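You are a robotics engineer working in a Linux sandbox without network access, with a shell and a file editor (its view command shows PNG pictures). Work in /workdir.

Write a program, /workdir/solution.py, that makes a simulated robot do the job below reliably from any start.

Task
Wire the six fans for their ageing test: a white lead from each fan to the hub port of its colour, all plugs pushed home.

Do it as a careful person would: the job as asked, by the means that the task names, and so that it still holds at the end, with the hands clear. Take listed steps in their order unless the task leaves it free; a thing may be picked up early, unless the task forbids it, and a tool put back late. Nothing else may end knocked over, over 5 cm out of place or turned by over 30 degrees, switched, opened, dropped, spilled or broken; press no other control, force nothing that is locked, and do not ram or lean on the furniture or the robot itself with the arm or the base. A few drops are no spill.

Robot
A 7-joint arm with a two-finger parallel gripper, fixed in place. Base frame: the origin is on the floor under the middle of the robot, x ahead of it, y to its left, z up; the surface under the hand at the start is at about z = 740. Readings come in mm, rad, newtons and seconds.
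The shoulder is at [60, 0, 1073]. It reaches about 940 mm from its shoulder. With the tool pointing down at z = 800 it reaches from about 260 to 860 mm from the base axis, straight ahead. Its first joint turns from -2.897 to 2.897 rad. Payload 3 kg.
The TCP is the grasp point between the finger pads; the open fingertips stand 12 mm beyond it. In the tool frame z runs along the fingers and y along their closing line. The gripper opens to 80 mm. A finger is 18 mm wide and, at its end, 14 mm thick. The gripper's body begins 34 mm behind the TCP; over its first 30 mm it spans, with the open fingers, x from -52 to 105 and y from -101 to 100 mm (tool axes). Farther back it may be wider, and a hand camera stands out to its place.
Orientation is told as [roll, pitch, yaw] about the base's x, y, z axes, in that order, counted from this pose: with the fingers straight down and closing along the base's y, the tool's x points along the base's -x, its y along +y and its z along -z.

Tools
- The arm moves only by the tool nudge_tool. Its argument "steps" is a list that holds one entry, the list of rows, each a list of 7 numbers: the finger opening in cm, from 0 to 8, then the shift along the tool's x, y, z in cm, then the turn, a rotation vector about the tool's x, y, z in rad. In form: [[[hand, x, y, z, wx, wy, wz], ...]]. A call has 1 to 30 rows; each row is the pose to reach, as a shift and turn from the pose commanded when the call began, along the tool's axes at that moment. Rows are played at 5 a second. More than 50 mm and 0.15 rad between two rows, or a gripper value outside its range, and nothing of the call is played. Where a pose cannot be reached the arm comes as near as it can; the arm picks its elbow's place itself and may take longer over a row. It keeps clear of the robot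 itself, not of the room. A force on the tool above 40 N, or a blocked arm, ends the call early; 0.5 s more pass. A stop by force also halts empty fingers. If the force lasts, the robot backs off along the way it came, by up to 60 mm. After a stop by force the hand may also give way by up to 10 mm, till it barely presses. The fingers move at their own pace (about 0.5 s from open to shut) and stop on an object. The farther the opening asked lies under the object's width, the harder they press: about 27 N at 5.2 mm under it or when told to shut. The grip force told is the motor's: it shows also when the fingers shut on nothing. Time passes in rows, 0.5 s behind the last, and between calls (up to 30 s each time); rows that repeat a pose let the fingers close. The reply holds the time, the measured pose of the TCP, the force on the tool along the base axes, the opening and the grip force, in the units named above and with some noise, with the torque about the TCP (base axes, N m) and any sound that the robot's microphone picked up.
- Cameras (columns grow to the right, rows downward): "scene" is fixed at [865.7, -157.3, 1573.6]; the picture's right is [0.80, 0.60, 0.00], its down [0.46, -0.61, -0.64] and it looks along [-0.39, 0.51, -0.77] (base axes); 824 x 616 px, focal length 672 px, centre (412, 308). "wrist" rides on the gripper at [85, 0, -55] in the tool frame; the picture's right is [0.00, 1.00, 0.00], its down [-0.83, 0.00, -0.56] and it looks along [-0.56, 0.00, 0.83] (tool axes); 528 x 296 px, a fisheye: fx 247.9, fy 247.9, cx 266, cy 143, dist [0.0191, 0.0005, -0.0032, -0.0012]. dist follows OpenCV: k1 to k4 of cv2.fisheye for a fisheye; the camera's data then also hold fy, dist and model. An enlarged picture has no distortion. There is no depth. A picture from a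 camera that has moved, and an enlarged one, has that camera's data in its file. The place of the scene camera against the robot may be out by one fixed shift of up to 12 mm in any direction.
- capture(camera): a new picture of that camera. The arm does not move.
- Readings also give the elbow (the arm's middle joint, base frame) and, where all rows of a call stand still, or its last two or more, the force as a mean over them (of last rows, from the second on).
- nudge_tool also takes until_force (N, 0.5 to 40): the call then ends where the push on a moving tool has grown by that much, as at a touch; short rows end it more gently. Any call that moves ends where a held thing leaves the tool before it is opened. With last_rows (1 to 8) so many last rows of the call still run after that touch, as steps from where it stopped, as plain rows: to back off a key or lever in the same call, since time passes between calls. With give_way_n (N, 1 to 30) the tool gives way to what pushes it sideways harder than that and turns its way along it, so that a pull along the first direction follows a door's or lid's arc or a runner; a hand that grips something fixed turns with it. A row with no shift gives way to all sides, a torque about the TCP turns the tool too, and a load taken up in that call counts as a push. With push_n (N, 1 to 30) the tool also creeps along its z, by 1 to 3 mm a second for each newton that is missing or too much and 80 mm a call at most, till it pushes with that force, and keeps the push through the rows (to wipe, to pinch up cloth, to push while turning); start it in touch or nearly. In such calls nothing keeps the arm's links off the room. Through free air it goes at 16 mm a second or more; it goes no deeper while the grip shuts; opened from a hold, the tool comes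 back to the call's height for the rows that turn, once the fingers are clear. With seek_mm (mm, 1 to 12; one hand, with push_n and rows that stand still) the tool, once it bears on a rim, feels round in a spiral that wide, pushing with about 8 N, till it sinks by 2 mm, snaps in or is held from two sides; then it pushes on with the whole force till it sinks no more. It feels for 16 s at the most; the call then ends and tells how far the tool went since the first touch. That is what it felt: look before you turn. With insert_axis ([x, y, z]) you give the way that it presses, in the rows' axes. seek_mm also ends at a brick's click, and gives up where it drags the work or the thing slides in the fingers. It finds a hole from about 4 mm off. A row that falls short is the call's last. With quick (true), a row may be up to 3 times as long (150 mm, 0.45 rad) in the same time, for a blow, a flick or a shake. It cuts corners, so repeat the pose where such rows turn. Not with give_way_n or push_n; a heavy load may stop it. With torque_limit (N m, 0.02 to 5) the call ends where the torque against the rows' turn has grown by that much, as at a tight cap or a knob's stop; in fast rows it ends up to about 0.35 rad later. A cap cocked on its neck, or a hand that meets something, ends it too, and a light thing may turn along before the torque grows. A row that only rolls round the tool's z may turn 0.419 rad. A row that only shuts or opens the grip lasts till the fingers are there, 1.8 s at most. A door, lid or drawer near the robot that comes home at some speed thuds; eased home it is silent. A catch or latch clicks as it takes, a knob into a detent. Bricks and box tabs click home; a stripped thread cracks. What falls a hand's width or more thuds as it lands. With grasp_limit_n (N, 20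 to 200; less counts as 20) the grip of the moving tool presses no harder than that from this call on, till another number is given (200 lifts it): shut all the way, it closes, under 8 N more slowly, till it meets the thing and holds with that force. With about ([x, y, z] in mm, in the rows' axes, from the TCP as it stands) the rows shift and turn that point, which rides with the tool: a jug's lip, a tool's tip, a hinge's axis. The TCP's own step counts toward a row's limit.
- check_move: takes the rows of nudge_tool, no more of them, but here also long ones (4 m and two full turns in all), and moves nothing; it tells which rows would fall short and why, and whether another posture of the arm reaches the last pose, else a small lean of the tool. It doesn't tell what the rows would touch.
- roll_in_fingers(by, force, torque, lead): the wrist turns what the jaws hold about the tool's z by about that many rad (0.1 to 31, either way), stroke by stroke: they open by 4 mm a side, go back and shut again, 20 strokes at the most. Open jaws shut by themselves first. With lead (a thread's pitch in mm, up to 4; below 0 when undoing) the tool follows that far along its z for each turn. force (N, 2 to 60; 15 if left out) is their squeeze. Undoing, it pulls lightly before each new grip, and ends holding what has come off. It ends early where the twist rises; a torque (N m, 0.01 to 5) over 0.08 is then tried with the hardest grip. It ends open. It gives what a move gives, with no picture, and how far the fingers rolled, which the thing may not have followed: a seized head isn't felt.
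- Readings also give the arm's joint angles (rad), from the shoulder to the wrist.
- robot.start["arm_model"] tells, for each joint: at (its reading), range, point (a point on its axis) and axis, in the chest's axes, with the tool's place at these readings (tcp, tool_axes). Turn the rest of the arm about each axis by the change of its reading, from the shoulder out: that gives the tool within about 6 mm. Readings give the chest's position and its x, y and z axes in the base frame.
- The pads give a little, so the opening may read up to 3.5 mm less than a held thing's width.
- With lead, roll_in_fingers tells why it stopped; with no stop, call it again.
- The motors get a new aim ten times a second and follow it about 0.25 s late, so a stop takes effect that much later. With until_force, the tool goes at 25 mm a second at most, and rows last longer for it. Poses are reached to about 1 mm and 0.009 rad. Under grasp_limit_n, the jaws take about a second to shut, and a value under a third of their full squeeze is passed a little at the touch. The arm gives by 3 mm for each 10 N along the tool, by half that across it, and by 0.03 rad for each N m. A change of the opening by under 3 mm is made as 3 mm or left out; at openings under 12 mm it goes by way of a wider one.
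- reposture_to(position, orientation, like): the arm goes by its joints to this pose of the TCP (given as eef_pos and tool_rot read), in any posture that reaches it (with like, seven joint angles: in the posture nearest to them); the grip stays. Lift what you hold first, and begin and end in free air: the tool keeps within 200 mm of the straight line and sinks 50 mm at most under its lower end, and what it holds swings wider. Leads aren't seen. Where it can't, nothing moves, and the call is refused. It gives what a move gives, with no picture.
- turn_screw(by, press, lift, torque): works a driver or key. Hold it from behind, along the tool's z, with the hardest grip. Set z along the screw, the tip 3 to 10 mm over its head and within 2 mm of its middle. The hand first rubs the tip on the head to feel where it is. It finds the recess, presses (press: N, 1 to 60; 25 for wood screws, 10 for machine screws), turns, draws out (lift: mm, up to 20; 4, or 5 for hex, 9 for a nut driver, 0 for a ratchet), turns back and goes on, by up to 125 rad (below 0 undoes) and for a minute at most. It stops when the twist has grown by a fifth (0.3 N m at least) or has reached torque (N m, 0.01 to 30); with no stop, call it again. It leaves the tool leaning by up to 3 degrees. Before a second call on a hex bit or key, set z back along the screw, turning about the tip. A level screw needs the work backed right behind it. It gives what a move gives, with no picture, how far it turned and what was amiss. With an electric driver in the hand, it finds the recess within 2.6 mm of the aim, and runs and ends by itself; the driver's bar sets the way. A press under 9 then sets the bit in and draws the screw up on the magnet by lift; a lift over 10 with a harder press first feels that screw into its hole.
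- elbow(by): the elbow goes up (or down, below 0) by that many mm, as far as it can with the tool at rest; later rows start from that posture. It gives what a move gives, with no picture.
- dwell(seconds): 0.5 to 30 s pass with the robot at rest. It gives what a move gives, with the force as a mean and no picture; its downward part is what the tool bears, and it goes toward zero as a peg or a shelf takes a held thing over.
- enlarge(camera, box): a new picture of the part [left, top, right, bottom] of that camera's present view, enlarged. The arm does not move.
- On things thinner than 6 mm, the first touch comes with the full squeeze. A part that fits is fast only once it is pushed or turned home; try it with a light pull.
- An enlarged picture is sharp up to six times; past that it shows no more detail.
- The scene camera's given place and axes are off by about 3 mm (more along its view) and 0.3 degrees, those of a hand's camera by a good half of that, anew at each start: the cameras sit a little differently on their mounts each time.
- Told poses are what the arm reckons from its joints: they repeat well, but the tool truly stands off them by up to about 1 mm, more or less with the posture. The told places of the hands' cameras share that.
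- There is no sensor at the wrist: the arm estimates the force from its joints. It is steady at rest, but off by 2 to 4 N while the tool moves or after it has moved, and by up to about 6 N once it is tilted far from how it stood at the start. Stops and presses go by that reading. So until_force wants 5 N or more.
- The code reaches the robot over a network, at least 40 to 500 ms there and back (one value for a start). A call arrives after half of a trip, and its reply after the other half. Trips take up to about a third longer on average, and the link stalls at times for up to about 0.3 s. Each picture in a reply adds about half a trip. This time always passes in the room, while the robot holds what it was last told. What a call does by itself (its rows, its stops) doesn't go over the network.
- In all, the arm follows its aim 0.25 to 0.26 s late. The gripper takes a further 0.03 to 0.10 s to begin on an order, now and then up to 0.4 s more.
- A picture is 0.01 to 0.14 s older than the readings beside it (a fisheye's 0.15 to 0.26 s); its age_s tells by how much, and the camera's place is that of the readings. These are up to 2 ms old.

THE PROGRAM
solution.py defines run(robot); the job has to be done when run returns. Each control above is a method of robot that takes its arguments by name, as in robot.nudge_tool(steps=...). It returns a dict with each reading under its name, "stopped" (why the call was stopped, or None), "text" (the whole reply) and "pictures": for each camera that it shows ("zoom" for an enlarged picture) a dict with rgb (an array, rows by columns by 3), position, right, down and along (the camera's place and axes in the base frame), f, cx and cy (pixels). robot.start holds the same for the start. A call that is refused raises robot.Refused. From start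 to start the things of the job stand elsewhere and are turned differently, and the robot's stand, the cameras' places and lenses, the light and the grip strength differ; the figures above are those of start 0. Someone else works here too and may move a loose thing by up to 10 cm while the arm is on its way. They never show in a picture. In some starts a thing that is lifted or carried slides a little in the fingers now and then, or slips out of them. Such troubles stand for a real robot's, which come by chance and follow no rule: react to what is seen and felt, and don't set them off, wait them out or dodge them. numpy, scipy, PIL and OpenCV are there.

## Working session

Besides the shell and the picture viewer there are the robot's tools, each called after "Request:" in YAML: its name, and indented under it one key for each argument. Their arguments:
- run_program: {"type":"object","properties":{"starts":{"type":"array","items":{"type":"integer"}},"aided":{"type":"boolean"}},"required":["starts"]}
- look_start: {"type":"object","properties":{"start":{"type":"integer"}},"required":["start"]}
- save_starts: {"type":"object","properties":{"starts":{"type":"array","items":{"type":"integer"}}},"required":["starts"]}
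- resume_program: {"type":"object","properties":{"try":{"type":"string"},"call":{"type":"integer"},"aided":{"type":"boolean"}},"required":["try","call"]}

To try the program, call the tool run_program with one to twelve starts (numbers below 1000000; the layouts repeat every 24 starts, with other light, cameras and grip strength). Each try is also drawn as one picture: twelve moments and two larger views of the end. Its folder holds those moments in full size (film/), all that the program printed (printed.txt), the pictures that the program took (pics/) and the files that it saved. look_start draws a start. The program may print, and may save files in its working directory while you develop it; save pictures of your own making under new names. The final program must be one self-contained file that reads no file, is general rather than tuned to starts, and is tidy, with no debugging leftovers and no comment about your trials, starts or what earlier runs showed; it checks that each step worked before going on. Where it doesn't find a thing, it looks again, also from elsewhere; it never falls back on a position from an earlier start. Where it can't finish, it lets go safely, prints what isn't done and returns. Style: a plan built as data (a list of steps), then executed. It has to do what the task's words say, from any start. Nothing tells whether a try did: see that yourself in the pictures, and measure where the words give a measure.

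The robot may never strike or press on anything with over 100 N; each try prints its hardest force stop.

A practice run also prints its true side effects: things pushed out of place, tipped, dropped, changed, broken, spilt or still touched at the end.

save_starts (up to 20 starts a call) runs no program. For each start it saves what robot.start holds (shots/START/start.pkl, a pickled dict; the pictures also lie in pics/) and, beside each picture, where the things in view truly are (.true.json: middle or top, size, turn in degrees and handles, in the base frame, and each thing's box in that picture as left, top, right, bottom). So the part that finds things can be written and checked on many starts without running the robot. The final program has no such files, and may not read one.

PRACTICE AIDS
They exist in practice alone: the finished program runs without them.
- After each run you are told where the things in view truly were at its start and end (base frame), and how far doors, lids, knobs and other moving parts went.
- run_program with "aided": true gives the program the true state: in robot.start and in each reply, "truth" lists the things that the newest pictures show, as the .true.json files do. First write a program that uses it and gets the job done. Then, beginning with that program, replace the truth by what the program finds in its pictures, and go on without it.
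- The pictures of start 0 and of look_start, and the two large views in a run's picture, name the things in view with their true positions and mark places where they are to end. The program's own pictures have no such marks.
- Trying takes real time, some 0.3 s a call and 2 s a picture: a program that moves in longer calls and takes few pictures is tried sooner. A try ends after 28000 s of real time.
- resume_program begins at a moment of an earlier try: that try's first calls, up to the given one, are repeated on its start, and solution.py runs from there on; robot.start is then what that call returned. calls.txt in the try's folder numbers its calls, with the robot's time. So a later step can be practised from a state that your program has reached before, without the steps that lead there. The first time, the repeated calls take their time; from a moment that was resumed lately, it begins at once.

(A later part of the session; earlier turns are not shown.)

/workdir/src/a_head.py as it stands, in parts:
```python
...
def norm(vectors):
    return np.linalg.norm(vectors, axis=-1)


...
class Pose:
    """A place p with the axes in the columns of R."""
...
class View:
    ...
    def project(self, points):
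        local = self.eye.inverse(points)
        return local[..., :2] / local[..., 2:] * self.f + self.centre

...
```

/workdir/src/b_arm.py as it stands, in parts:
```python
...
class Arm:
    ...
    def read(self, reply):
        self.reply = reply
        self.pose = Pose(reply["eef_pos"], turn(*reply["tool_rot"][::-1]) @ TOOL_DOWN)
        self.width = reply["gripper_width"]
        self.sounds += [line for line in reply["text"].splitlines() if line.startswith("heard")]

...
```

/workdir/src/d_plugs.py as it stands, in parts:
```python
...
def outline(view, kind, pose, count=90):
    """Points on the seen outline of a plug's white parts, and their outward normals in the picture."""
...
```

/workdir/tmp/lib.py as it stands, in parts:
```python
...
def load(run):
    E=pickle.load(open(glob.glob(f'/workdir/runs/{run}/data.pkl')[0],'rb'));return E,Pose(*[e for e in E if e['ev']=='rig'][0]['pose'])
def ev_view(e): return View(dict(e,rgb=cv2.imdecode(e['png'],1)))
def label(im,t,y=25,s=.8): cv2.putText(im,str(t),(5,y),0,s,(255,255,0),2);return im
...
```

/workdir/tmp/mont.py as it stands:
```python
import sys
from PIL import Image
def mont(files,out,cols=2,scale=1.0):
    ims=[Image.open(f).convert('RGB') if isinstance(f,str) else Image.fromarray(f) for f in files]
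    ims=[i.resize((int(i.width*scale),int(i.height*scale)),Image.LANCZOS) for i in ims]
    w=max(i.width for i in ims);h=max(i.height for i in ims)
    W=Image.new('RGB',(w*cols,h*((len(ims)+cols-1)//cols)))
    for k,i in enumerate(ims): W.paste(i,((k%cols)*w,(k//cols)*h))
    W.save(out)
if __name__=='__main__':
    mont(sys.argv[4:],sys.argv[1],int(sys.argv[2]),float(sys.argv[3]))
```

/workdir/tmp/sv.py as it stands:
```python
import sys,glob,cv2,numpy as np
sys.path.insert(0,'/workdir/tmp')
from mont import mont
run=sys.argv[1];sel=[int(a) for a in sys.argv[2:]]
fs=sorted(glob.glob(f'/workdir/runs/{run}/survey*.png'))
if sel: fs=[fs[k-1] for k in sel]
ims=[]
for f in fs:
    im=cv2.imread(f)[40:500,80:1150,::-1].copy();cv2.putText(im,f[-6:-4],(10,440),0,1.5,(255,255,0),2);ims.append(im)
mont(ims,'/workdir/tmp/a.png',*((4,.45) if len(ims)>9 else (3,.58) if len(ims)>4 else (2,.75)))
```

View /workdir/tmp/a.png

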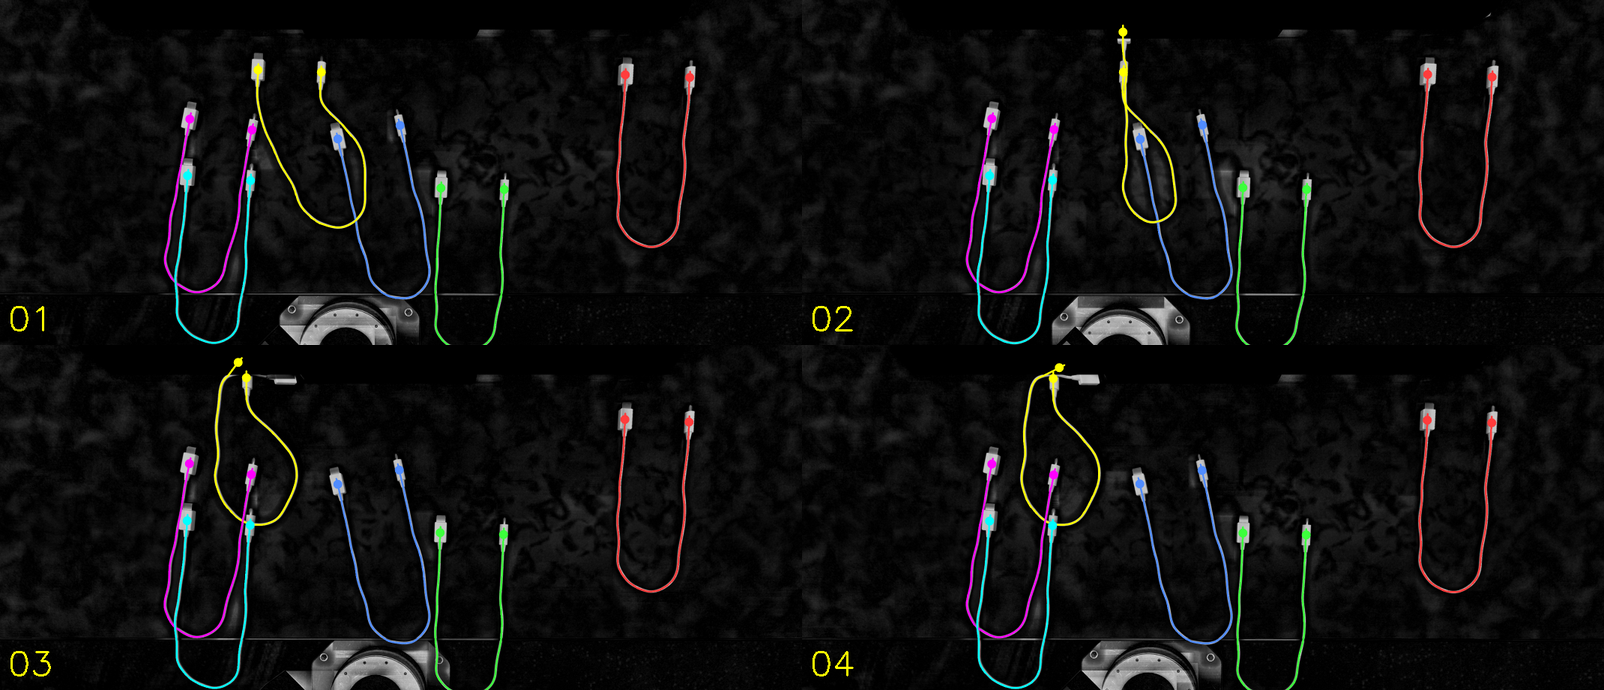

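```bash
cd /workdir && cat > tmp/lg.sh <<'E'
#!/bin/bash
# compact log
grep -v -e ' let_go$' -e ' carry$' -e ' push_home$' -e 'check_seat$' -e ' review$' -e '\] \[ *-\?0\.[0-9]* .*42\. \?\]$' runs/$1/log.txt | awk '!/   c[0-9]/ || /pop|stopped|thud|left/' | grep -v 'heard: snap' | sed -e "s/[(')]//g" -e 's/  */ /g' -e 's/ len \[.*//' | cut -c1-${2:-170}
E
chmod +x tmp/lg.sh; tmp/lg.sh 010_start4; python tmp/sv.py 010_start4
```

```text
 18 16 rig [566.8 382.3 739.7] 44.94 cam [ 1. 1.3 -1.5] shoulder [-628.7 87.3 333.3]
 42 20 survey 1 [6, 6] sure [70, 34, 71, 70, 112, 34]
 43 20 PLAN [pin, r, 47, pin, f, 125, yel, r, -139, yel, f, -57, blu, r, -17, blu, f, 67, pur, f, 311, pur, r, 227, ora, f, -266, ora, r, -350, gre, f, 266, gre, r, 184]
 43 20 take round pink
 48 30 tow
 53 34 grip [-208.8 80.9 11.3] [ 0. 0. -20.7] open 14.0 stretch 351
 57 39 c32 until_force tcp [-208.4 80.4 12.5] [ 0. -0.1 -20.8] miss [ 0.4 -0.4 1.2] F [-1.6 -1.8 -0.5] w 13.4 0.0 stopped in row 3: the force on the tool passed its limit
 68 44 TROUBLE take the plug first had to be drawn clear
 90 51 survey 2 [6, 6] sure [55, 134, 50, 50, 116, 116]
 90 51 PLAN [yel, r, -140, yel, f, -58, blu, r, -18, blu, f, 66, pur, f, 310, pur, r, 226, gre, f, 265, gre, r, 183, ora, f, -267, ora, r, -351, pin, r, 116, pin, f, 124]
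 90 51 take round yellow
 97 61 grip [-180.4 -138.5 13.3] [ 0. -5.7 -19.1] open 23.0 stretch 413
 143 86 survey 3 [6, 6] sure [113, 51, 113, 51, 59, 137]
 143 86 take flat yellow
 149 95 tow
 154 99 grip [-193.9 -61.7 11.3] [ 0. 0. 14.8] open 14.0 stretch 389
 160 104 c82 until_force tcp [-194. -61.5 12. ] [-0.1 0.2 14.9] miss [-0.1 0.2 0.7] F [-2.3 -0.2 -0.1] w 13.8 0.0 stopped in row 3: TOUCH
 168 108 TROUBLE take the plug first had to be drawn clear
 186 114 survey 4 [6, 6] sure [60, 136, 57, 136, 57, 135]
 186 114 PLAN [yel, f, -85, blu, r, -17, blu, f, 67, ora, f, -267, ora, r, -350, pur, f, 311, pur, r, 227, gre, f, 266, gre, r, 183, pin, r, 117, pin, f, 125]
 186 114 take flat yellow
 191 124 grip [-223.9 -86.7 13.3] [ 0. -5.7 28.7] open 28.0 stretch 361
 238 149 survey 5 [6, 6] sure [136, 60, 136, 58, 136, 58]
 238 149 take round blue
 245 158 grip [-47.7 -18.2 14.6] [ 0. -17.2 6.1] open 23.0 stretch 471
 292 183 survey 6 [6, 6] sure [100, 133, 60, 54, 54, 100]
 292 183 take flat blue
 298 193 grip [-54.7 65.8 13.3] [ 0. -5.7 6.8] open 28.0 stretch 482
 348 217 survey 7 [6, 6] sure [96, 96, 62, 56, 133, 56]
 348 217 take flat orange
 354 227 grip [-156.3 -266.7 13.3] [ 0. -5.7 2. ] open 22.0 stretch 501
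 412 252 survey 8 [6, 6] sure [50, 47, 47, 61, 56, 56]
 412 252 take round orange
 421 265 grip [-149.1 -345. 13.3] [ 0. -5.7 -45.9] open 23.0 stretch 551
 483 291 survey 9 [6, 6] sure [7, 92, 7, 59, 56, 56]
 483 291 take flat purple
 489 302 grip [-154.4 309.3 13.3] [ 0. -5.7 -4.2] open 28.0 stretch 435
 540 328 survey 10 [6, 6] sure [5, 97, 5, 60, 51, 51]
 540 328 take round purple
 547 338 tow
 560 349 grip [-270.9 235.7 11.3] [ 0. 0. 66.] open 14.0 stretch 321
 566 355 c276 until_force tcp [-271.4 235.4 12.2] [ 0.1 0.1 65.9] miss [-0.5 -0.3 0.9] F [ 0.8 -0.7 -0.1] w 14.1 0.0 stopped in row 3: the force on the tool passed its li
 589 360 c278 plug [-311.6 353.5 5.4] [ 0.2 0.1 -51.3] miss [-0. -0.4 0.6] F [-1.6 0.8 0. ] w 1.6 30.5 heard: pop
 589 360 TROUBLE take the plug first had to be drawn clear
 645 383 NOT HOME flat purple False
 664 387 survey 11 [6, 6] sure [2, 93, 2, 54, 54, 59]
 664 387 PLAN [pur, f, 131, pur, r, 292, gre, f, 266, gre, r, 183, pin, r, 116, pin, f, 145]
 664 387 take flat purple
 670 398 grip [-84.7 134. 14. ] [ 0. -11.5 -46.5] open 28.0 stretch 452
 720 415 c323 until_force plug [-17.6 54.4 42.6] [ 0.3 0.3 -0.1] miss [-9.6 0.3 0.6] F [-1.8 -0.9 1.8] w 15.4 31.4 stopped in row 13: TOUCH
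 743 420 c328 until_force plug [-22.4 53.9 42.3] [-0.2 -0.1 -0.1] miss [-14.4 -0.1 0.2] F [-3.5 -0. 1.9] w 15.4 30.9 stopped in row 2: TOUCH
 853 438 TROUBLE push_home the plug did not snap in
 853 438 lay_down
 937 450 survey 12 [6, 6] sure [5, 94, 5, 21, 24, 21]
 937 450 PLAN [gre, f, 54, gre, r, 239, pur, f, 146, pur, r, 117, pin, f, 267, pin, r, 184]
 937 450 take flat green
 976 461 grip [-140.8 53.5 13.3] [ 0. -5.7 -4.1] open 28.0 stretch 400
1142 484 survey 13 [6, 6] sure [4, 9, 4, 9, 34, 34]
1142 484 take round green
1201 492 survey 14 [6, 5] sure [9, 3, 9, 3, 38, 24]
1254 501 survey 15 [6, 6] sure [11, 9, 11, 9, 37, 37]
1306 508 survey 16 [6, 6] sure [8, 7, 8, 7, 33, 33]
1345 517 tow
1389 524 grip [-245.1 152.8 11.3] [ 0. 0. 103.9] open 14.0 stretch 322
1431 532 c413 until_force tcp [-245.4 152.8 12.1] [ 0.1 0.2 104.1] miss [-0.3 0. 0.8] F [-2.6 0.2 0.8] w 14.1 0.2 stopped in row 3: TOUCH
1454 535 TROUBLE take the plug first had to be drawn clear
1532 542 survey 17 [6, 5] sure [11, 5, 11, 5, 10, 60]
1532 542 PLAN [gre, r, 147, pur, f, 274, pur, r, 225, pin, r, 116, pin, f, 143]
1532 542 Traceback most recent call last:
 File "solution.py", line 1288, in run
 try: _runProxy
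 ~~~~^^^^^^^^^
 File "solution.py", line 1195, in run
 step.actionworker, step
 ~~~~~~~~~~~^^^^^^^^^^^^^^
 File "solution.py", line 1230, in g
 if before: beforeself, *a, **k
 ~~~~~~^^^^^^^^^^^^^^^
 File "solution.py", line 1276, in before
 if time.time - t0 > REAL_LIMIT: raise TimeoutError
 ^^^^^^^^^^^^^^^^^^
TimeoutError
```

View /workdir/tmp/a.png

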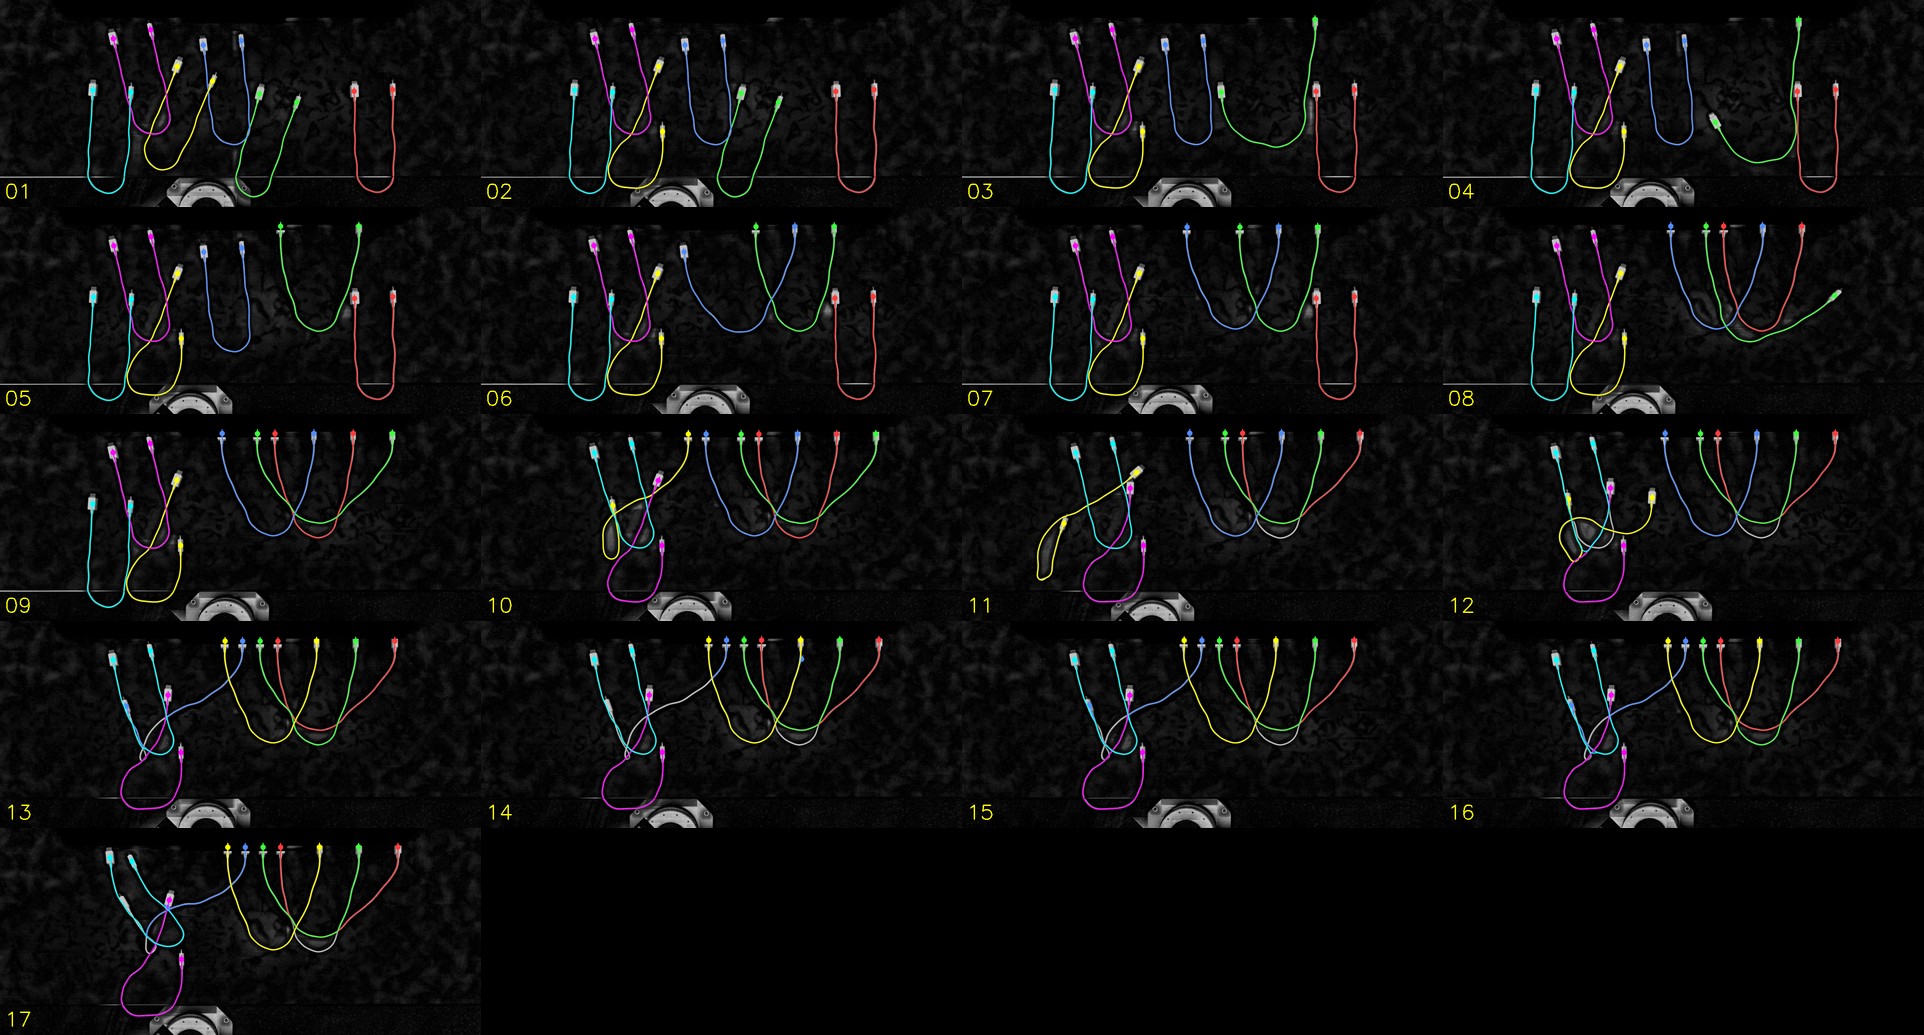

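```bash
cd /workdir && tmp/lg.sh 010_start5 120 | grep -v -e ' grip ' -e 'drawn clear' -e 'tcp.*row 3'; python tmp/sv.py 010_start5
```

```text
 21 14 rig [674.2 417.5 741.3] 44.79 cam [0. 0.3 0.7] shoulder [-730. 136.4 331.7]
 36 18 survey 1 [6, 6] sure [6, 111, 112, 87, 6, 111]
 36 18 PLAN [pin, f, 115, pin, r, 29, blu, f, -87, blu, r, -169, ora, f, -214, ora, r, -294, yel, r, -104, yel, f, -20, 
 36 18 take flat pink
 88 48 survey 2 [6, 6] sure [14, 136, 135, 119, 14, 135]
 88 48 take round pink
 95 56 tow
 138 72 survey 3 [6, 6] sure [13, 129, 90, 129, 13, 129]
 139 72 PLAN [pin, r, 58, blu, f, -87, blu, r, -168, ora, f, -213, ora, r, -294, yel, r, -104, yel, f, -19, gre, f, 283,
 139 72 take round pink
 143 80 tow
 187 98 survey 4 [6, 6] sure [3, 115, 96, 115, 3, 116]
 187 98 PLAN [pin, r, 80, blu, f, -87, blu, r, -169, pur, f, 283, pur, r, 200, ora, f, -214, ora, r, -294, yel, r, -104,
 187 98 take round pink
 202 105 survey 5 [6, 6] sure [9, 108, 101, 108, 9, 113]
 218 111 survey 6 [6, 6] sure [14, 128, 87, 126, 14, 128]
 223 118 tow
 259 136 survey 7 [6, 6] sure [25, 129, 128, 106, 25, 129]
 259 136 PLAN [pin, r, 61, blu, f, -87, blu, r, -169, ora, f, -214, ora, r, -294, yel, r, -104, yel, f, -20, pur, f, 283
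 259 136 take round pink
 313 165 survey 8 [6, 6] sure [38, 124, 124, 109, 125, 38]
 313 165 take flat blue
 318 173 tow
 363 190 survey 9 [6, 6] sure [44, 64, 80, 64, 79, 44]
 364 190 PLAN [pur, f, 283, pur, r, 200, blu, f, -21, blu, r, -106, yel, f, -213, yel, r, -294, ora, f, -135, ora, r, -1
 364 190 take flat purple
 422 222 survey 10 [5, 6] sure [2, 2, 69, 66, 63, 7]
 422 222 take round purple
 441 229 survey 11 [6, 6] sure [2, 2, 60, 85, 35, 60]
 458 237 survey 12 [5, 6] sure [6, 6, 55, 59, 60, 10]
 474 244 survey 13 [5, 6] sure [0, 0, 55, 58, 57, 4]
 491 257 TROUBLE shut_on the fingers came down on something
 512 261 survey 14 [6, 6] sure [3, 3, 62, 89, 33, 62]
 513 261 PLAN [pur, r, 190, yel, f, -135, yel, r, -168, ora, f, -214, ora, r, -294, blu, f, -22, blu, r, -108, gre, f, 1
 513 261 take round purple
 532 269 survey 15 [6, 6] sure [2, 2, 68, 68, 38, 93]
 551 276 survey 16 [6, 6] sure [2, 2, 95, 45, 65, 65]
 570 283 survey 17 [6, 6] sure [5, 5, 61, 93, 61, 42]
 576 292 tow
 633 309 survey 18 [6, 6] sure [5, 5, 65, 65, 97, 34]
 633 309 PLAN [pur, r, 218, blu, f, -21, blu, r, -106, yel, f, -214, yel, r, -294, ora, f, -135, ora, r, -168, gre, f, 1
 633 309 take round purple
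 653 316 survey 19 [6, 6] sure [16, 16, 67, 94, 67, 50]
 703 347 survey 20 [6, 6] sure [13, 13, 62, 62, 93, 48]
 703 347 take flat blue
 755 375 survey 21 [6, 6] sure [12, 12, 90, 66, 66, 50]
 755 375 take round blue
 806 406 survey 22 [6, 6] sure [11, 11, 94, 63, 63, 46]
 806 406 take flat yellow
 812 413 tow
 852 432 survey 23 [6, 6] sure [13, 13, 90, 60, 60, 45]
 852 432 PLAN [yel, f, -104, yel, r, -155, ora, f, -217, ora, r, -294, gre, f, 180, gre, r, 143]
 852 432 take flat yellow
 899 462 survey 24 [6, 6] sure [17, 17, 44, 44, 104, 43]
 899 462 take round yellow
 903 469 tow
 960 490 survey 25 [6, 6] sure [9, 9, 30, 30, 42, 112]
 960 490 PLAN [yel, r, -138, gre, f, 181, gre, r, 143, ora, f, -216, ora, r, -294]
 960 490 take round yellow
1016 522 survey 26 [6, 6] sure [11, 11, 72, 51, 51, 41]
1016 522 take flat green
1023 529 tow
1059 547 survey 27 [6, 6] sure [10, 10, 80, 42, 78, 42]
1059 547 PLAN [gre, f, 134, gre, r, 142, ora, f, -216, ora, r, -294]
1059 547 take flat green
1113 577 survey 28 [6, 6] sure [12, 12, 15, 45, 15, 45]
1113 577 take round green
1119 585 tow
1160 598 c570 plug [-339. 24.1 4.1] [-0.1 0.1 9.9] miss [-0.3 0.5 -0.7] F [ 0.2 -0.4 0.7] w 2.3 28.6 heard: pop
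1183 608 NOT HOME flat yellow True
1185 610 NOT HOME flat green False
1194 618 NOT HOME round pink True
1210 624 survey 29 [6, 6] sure [9, 9, 54, 43, 48, 43]
1210 624 PLAN [pin, r, 171, yel, f, -92, gre, f, -19, gre, r, 158, ora, f, -217, ora, r, -294]
1210 624 take round pink
1226 629 survey 30 [6, 6] sure [10, 10, 82, 45, 81, 45]
1226 629 draw_out
1240 642 c624 plug [-37.3 171.1 42. ] [-0. 0.1 -0.1] miss [-0.4 0.2 0. ] F [2.2 0.5 2. ] w 9.7 29.4 heard: pop
1278 663 NOT HOME flat yellow True
1309 677 survey 31 [6, 6] sure [20, 20, 83, 50, 50, 87]
1309 677 TROUBLE review a plug has come out again
1324 682 survey 32 [6, 6] sure [17, 17, 70, 57, 56, 57]
1324 682 PLAN [yel, f, -92, gre, f, -20, gre, r, 157, ora, f, -217, ora, r, -295]
1324 682 take flat yellow
1324 682 draw_out
1338 694 c683 plug [-36.2 -92.1 42.7] [ 0.1 -0. -0.1] miss [-0. -0.6 0.5] F [2. 0.4 0.9] w 15.1 28.9 heard: pop
1404 730 survey 33 [6, 6] sure [10, 10, 66, 38, 85, 38]
1404 730 take flat green
1410 737 tow
1460 757 survey 34 [6, 6] sure [10, 10, 76, 40, 50, 40]
1460 757 PLAN [gre, f, 13, gre, r, 160, ora, f, -216, ora, r, -294]
1460 757 take flat green
1502 783 Traceback most recent call last:
 File "solution.py", line 1288, in run
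 try: _runProxy
 ~~~~^^^^^^^^^
 File "solution.py", line 1195, in run
 step.actionworker, step
 ~~~~~~~~~~~^^^^^^^^^^^^^^
 File "solution.py", line 1230, in g
 if before: beforeself, *a, **k
 ~~~~~~^^^^^^^^^^^^^^^
 File "solution.py", line 1276, in before
 if time.time - t0 > REAL_LIMIT: raise TimeoutError
 ^^^^^^^^^^^^^^^^^^
TimeoutError
```

View /workdir/tmp/a.png

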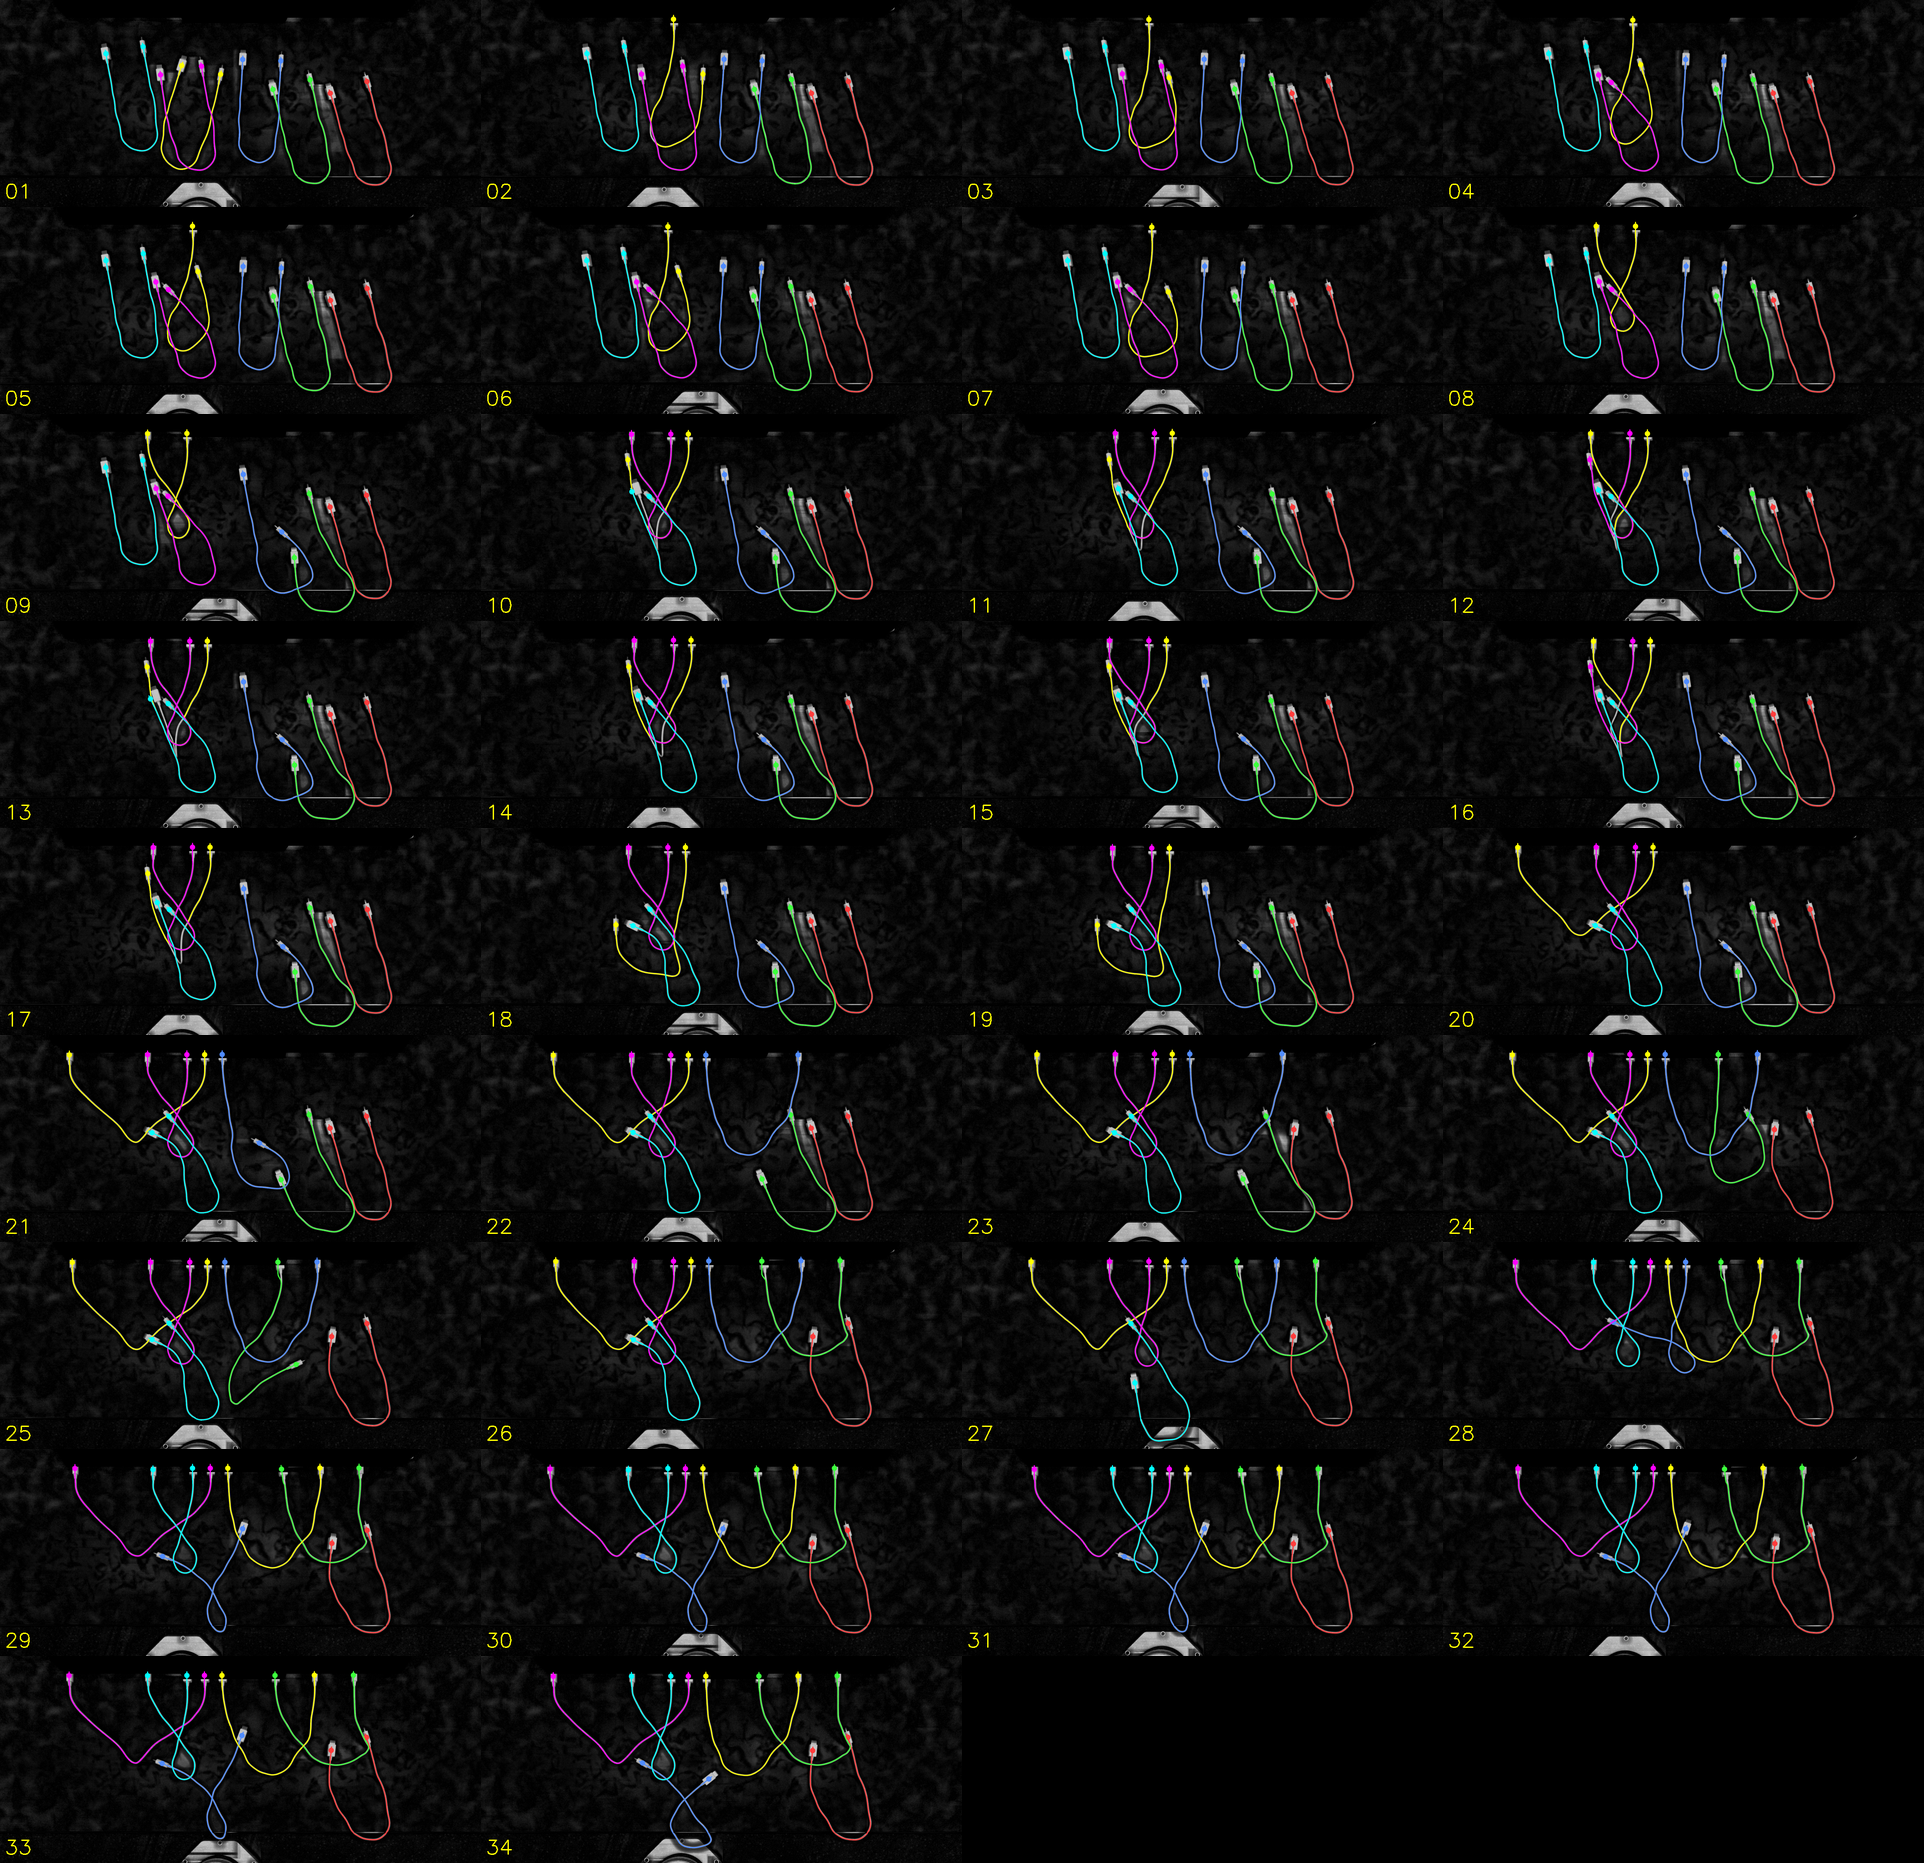

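```bash
cd /workdir && grep -h -B4 'did not snap' runs/010_start{0,4,9}/log.txt | cut -c1-230; cat > tmp/t20.py <<'E'
exec(open('/workdir/tmp/lib.py').read())
ims=[]
def fit(im,h=330): return cv2.resize(im,None,fx=h/im.shape[0],fy=h/im.shape[0],interpolation=cv2.INTER_AREA)
for run in ['010_start0','010_start4','010_start9','010_start5','010_start23','010_start3']:
    E,rig=load(run);L=[e for e in E if e.get('ctx')=='push_home']
    for a,b in zip(L,L[1:]):
        if a['n']==b['n']:
            for e in (a,b):
                v=ev_view(e);im=v.rgb.copy();p=Pose(*e['tool'])@Pose(*e['held'])
                pts,_=outline(v,e['socket'][0],p)
                for q in v.project(p(pts)): cv2.circle(im,tuple(int(c) for c in q),2,(255,0,0),-1)
                ims.append(label(fit(im),f"{run[9:]} c{e['call']}"))
print(len(ims));mont(ims[:16],'tmp/a.png',6,1)
E
python tmp/t20.py; python -c "import mujoco" 
```

```text
 823   396    c336 until_force plug [-22.8 330.   43.2] [ 0.4 -0.3 -0.1] miss [-0.1 -0.   1.1] F [-0.8  1.  -0.3] w 9.6 27.2 
 827   398    c337 until_force plug [-19.1 330.1  42.4] [ 0.4 -0.4 -0.1] miss [-11.4   0.1   0.3] F [-2.   0.9  0.3] w 9.6 27.0 stopped in row 7: TOUCH
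 870   415    c338 push_n,seek plug [-19.  329.7  40.2] [-0.5 -0.2 -0.1] miss [ 0.1 -0.3 -2.2] F [-8.6 -1.3  1.5] w 9.6 27.3 the tool went since the first touch: [0.3, -0.2, -2.4]
 873   416    c339  plug [-31.2 330.5  42.2] [ 0.1 -0.3  0.4] miss [2.6 0.6 0.1] F [-0.  -0.4  0.4] w 9.6 26.7 
 873   416 TROUBLE push_home the plug did not snap in
--
 738   418    c327 until_force plug [-22.6  54.1  41.3] [-0.2 -0.1 -0.2] miss [ 0.4  0.1 -0.7] F [-2.4 -0.  -0.7] w 15.4 30.7 
 743   420    c328 until_force plug [-22.4  53.9  42.3] [-0.2 -0.1 -0.1] miss [-14.4  -0.1   0.2] F [-3.5 -0.   1.9] w 15.4 30.9 stopped in row 2: TOUCH
 847   437    c329 push_n,seek plug [-18.6  54.8  42.2] [ 0.4  2.2 -1.1] miss [4.1 0.9 0.1] F [-8.8 -2.6 -1.5] w 15.4 30.8 the tool went since the first touch: [0.6, 2.0, 0.1]
 853   438    c330  plug [-31.3  55.6  43.8] [ 0.4 -0.3  0.2] miss [2.6 1.5 1.7] F [ 0.4  0.4 -0.1] w 15.4 31.0 
 853   438 TROUBLE push_home the plug did not snap in
--
 129    78    c66 until_force plug [ -22.7 -249.9   42.1] [-0.   0.1 -0.2] miss [0.1 0.4 0.1] F [ 0.8 -1.6 -0.5] w 9.7 26.6 
 134    80    c67 until_force plug [ -15.8 -250.2   41. ] [-0.   0.1 -0.2] miss [-8.   0.1 -1. ] F [ 0.9 -1.1 -1.3] w 9.7 26.5 stopped in row 10: TOUCH
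 171    97    c68 push_n,seek plug [ -12.1 -249.7   41. ] [ 1.   0.1 -0.3] miss [3.7 0.4 0. ] F [-5.1 -3.8 -0.3] w 9.7 27.6 the tool went since the first touch: [2.3, 2.7, -0.2]
 175    99    c69  plug [ -31.2 -247.4   41.8] [ 1.1 -0.2  0. ] miss [ 2.6  2.7 -0.3] F [ 1.7  0.6 -0.4] w 9.7 26.9 
 175    99 TROUBLE push_home the plug did not snap in
10
```

View /workdir/tmp/a.png

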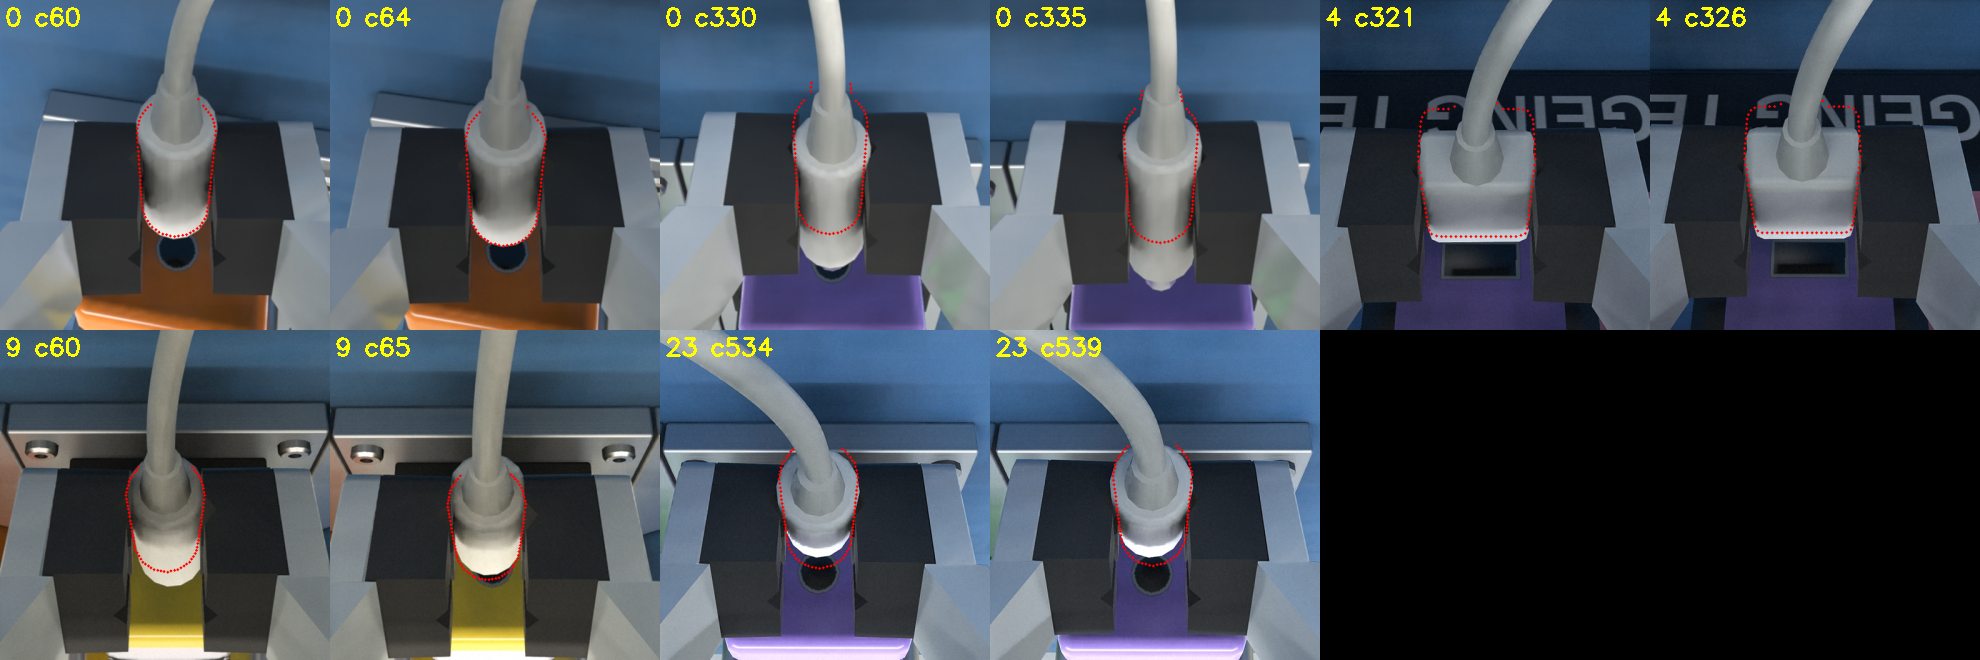

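```bash
cd /workdir && cat > tmp/t21.py <<'E'
exec(open('/workdir/tmp/lib.py').read())
ims=[]
def fit(im,h=330): return cv2.resize(im,None,fx=h/im.shape[0],fy=h/im.shape[0],interpolation=cv2.INTER_AREA)
for run,c in [('010_start0',60),('010_start0',330),('010_start4',321),('010_start9',60),('010_start23',534)]:
    E,rig=load(run);e=[e for e in E if e.get('ctx')=='take' and e['call']<c][-1]
    ims.append(label(fit(ev_view(e).rgb[::-1,::-1].copy()),f"{run[9:]} c{e['call']}"))
for run in ['010_start0','010_start4','010_start5','010_start9','010_start3','010_start23']:
    E,rig=load(run);L=[e for e in E if e['ev']=='look'];last=None
    for a,b in zip(L,L[1:]):
        if a['ctx']=='take' and b['ctx'] in('tow','survey') and (last is None or norm(a['position']-last)>8):
            last=a['position'];ims.append(label(fit(ev_view(a).rgb[::-1,::-1].copy()),f"{b['ctx'][:3]} {run[9:]} n{a['n']}"))
print(len(ims));mont(ims[:40],'tmp/a.png',8,.72)
E
python tmp/t21.py
```

```text
33
```

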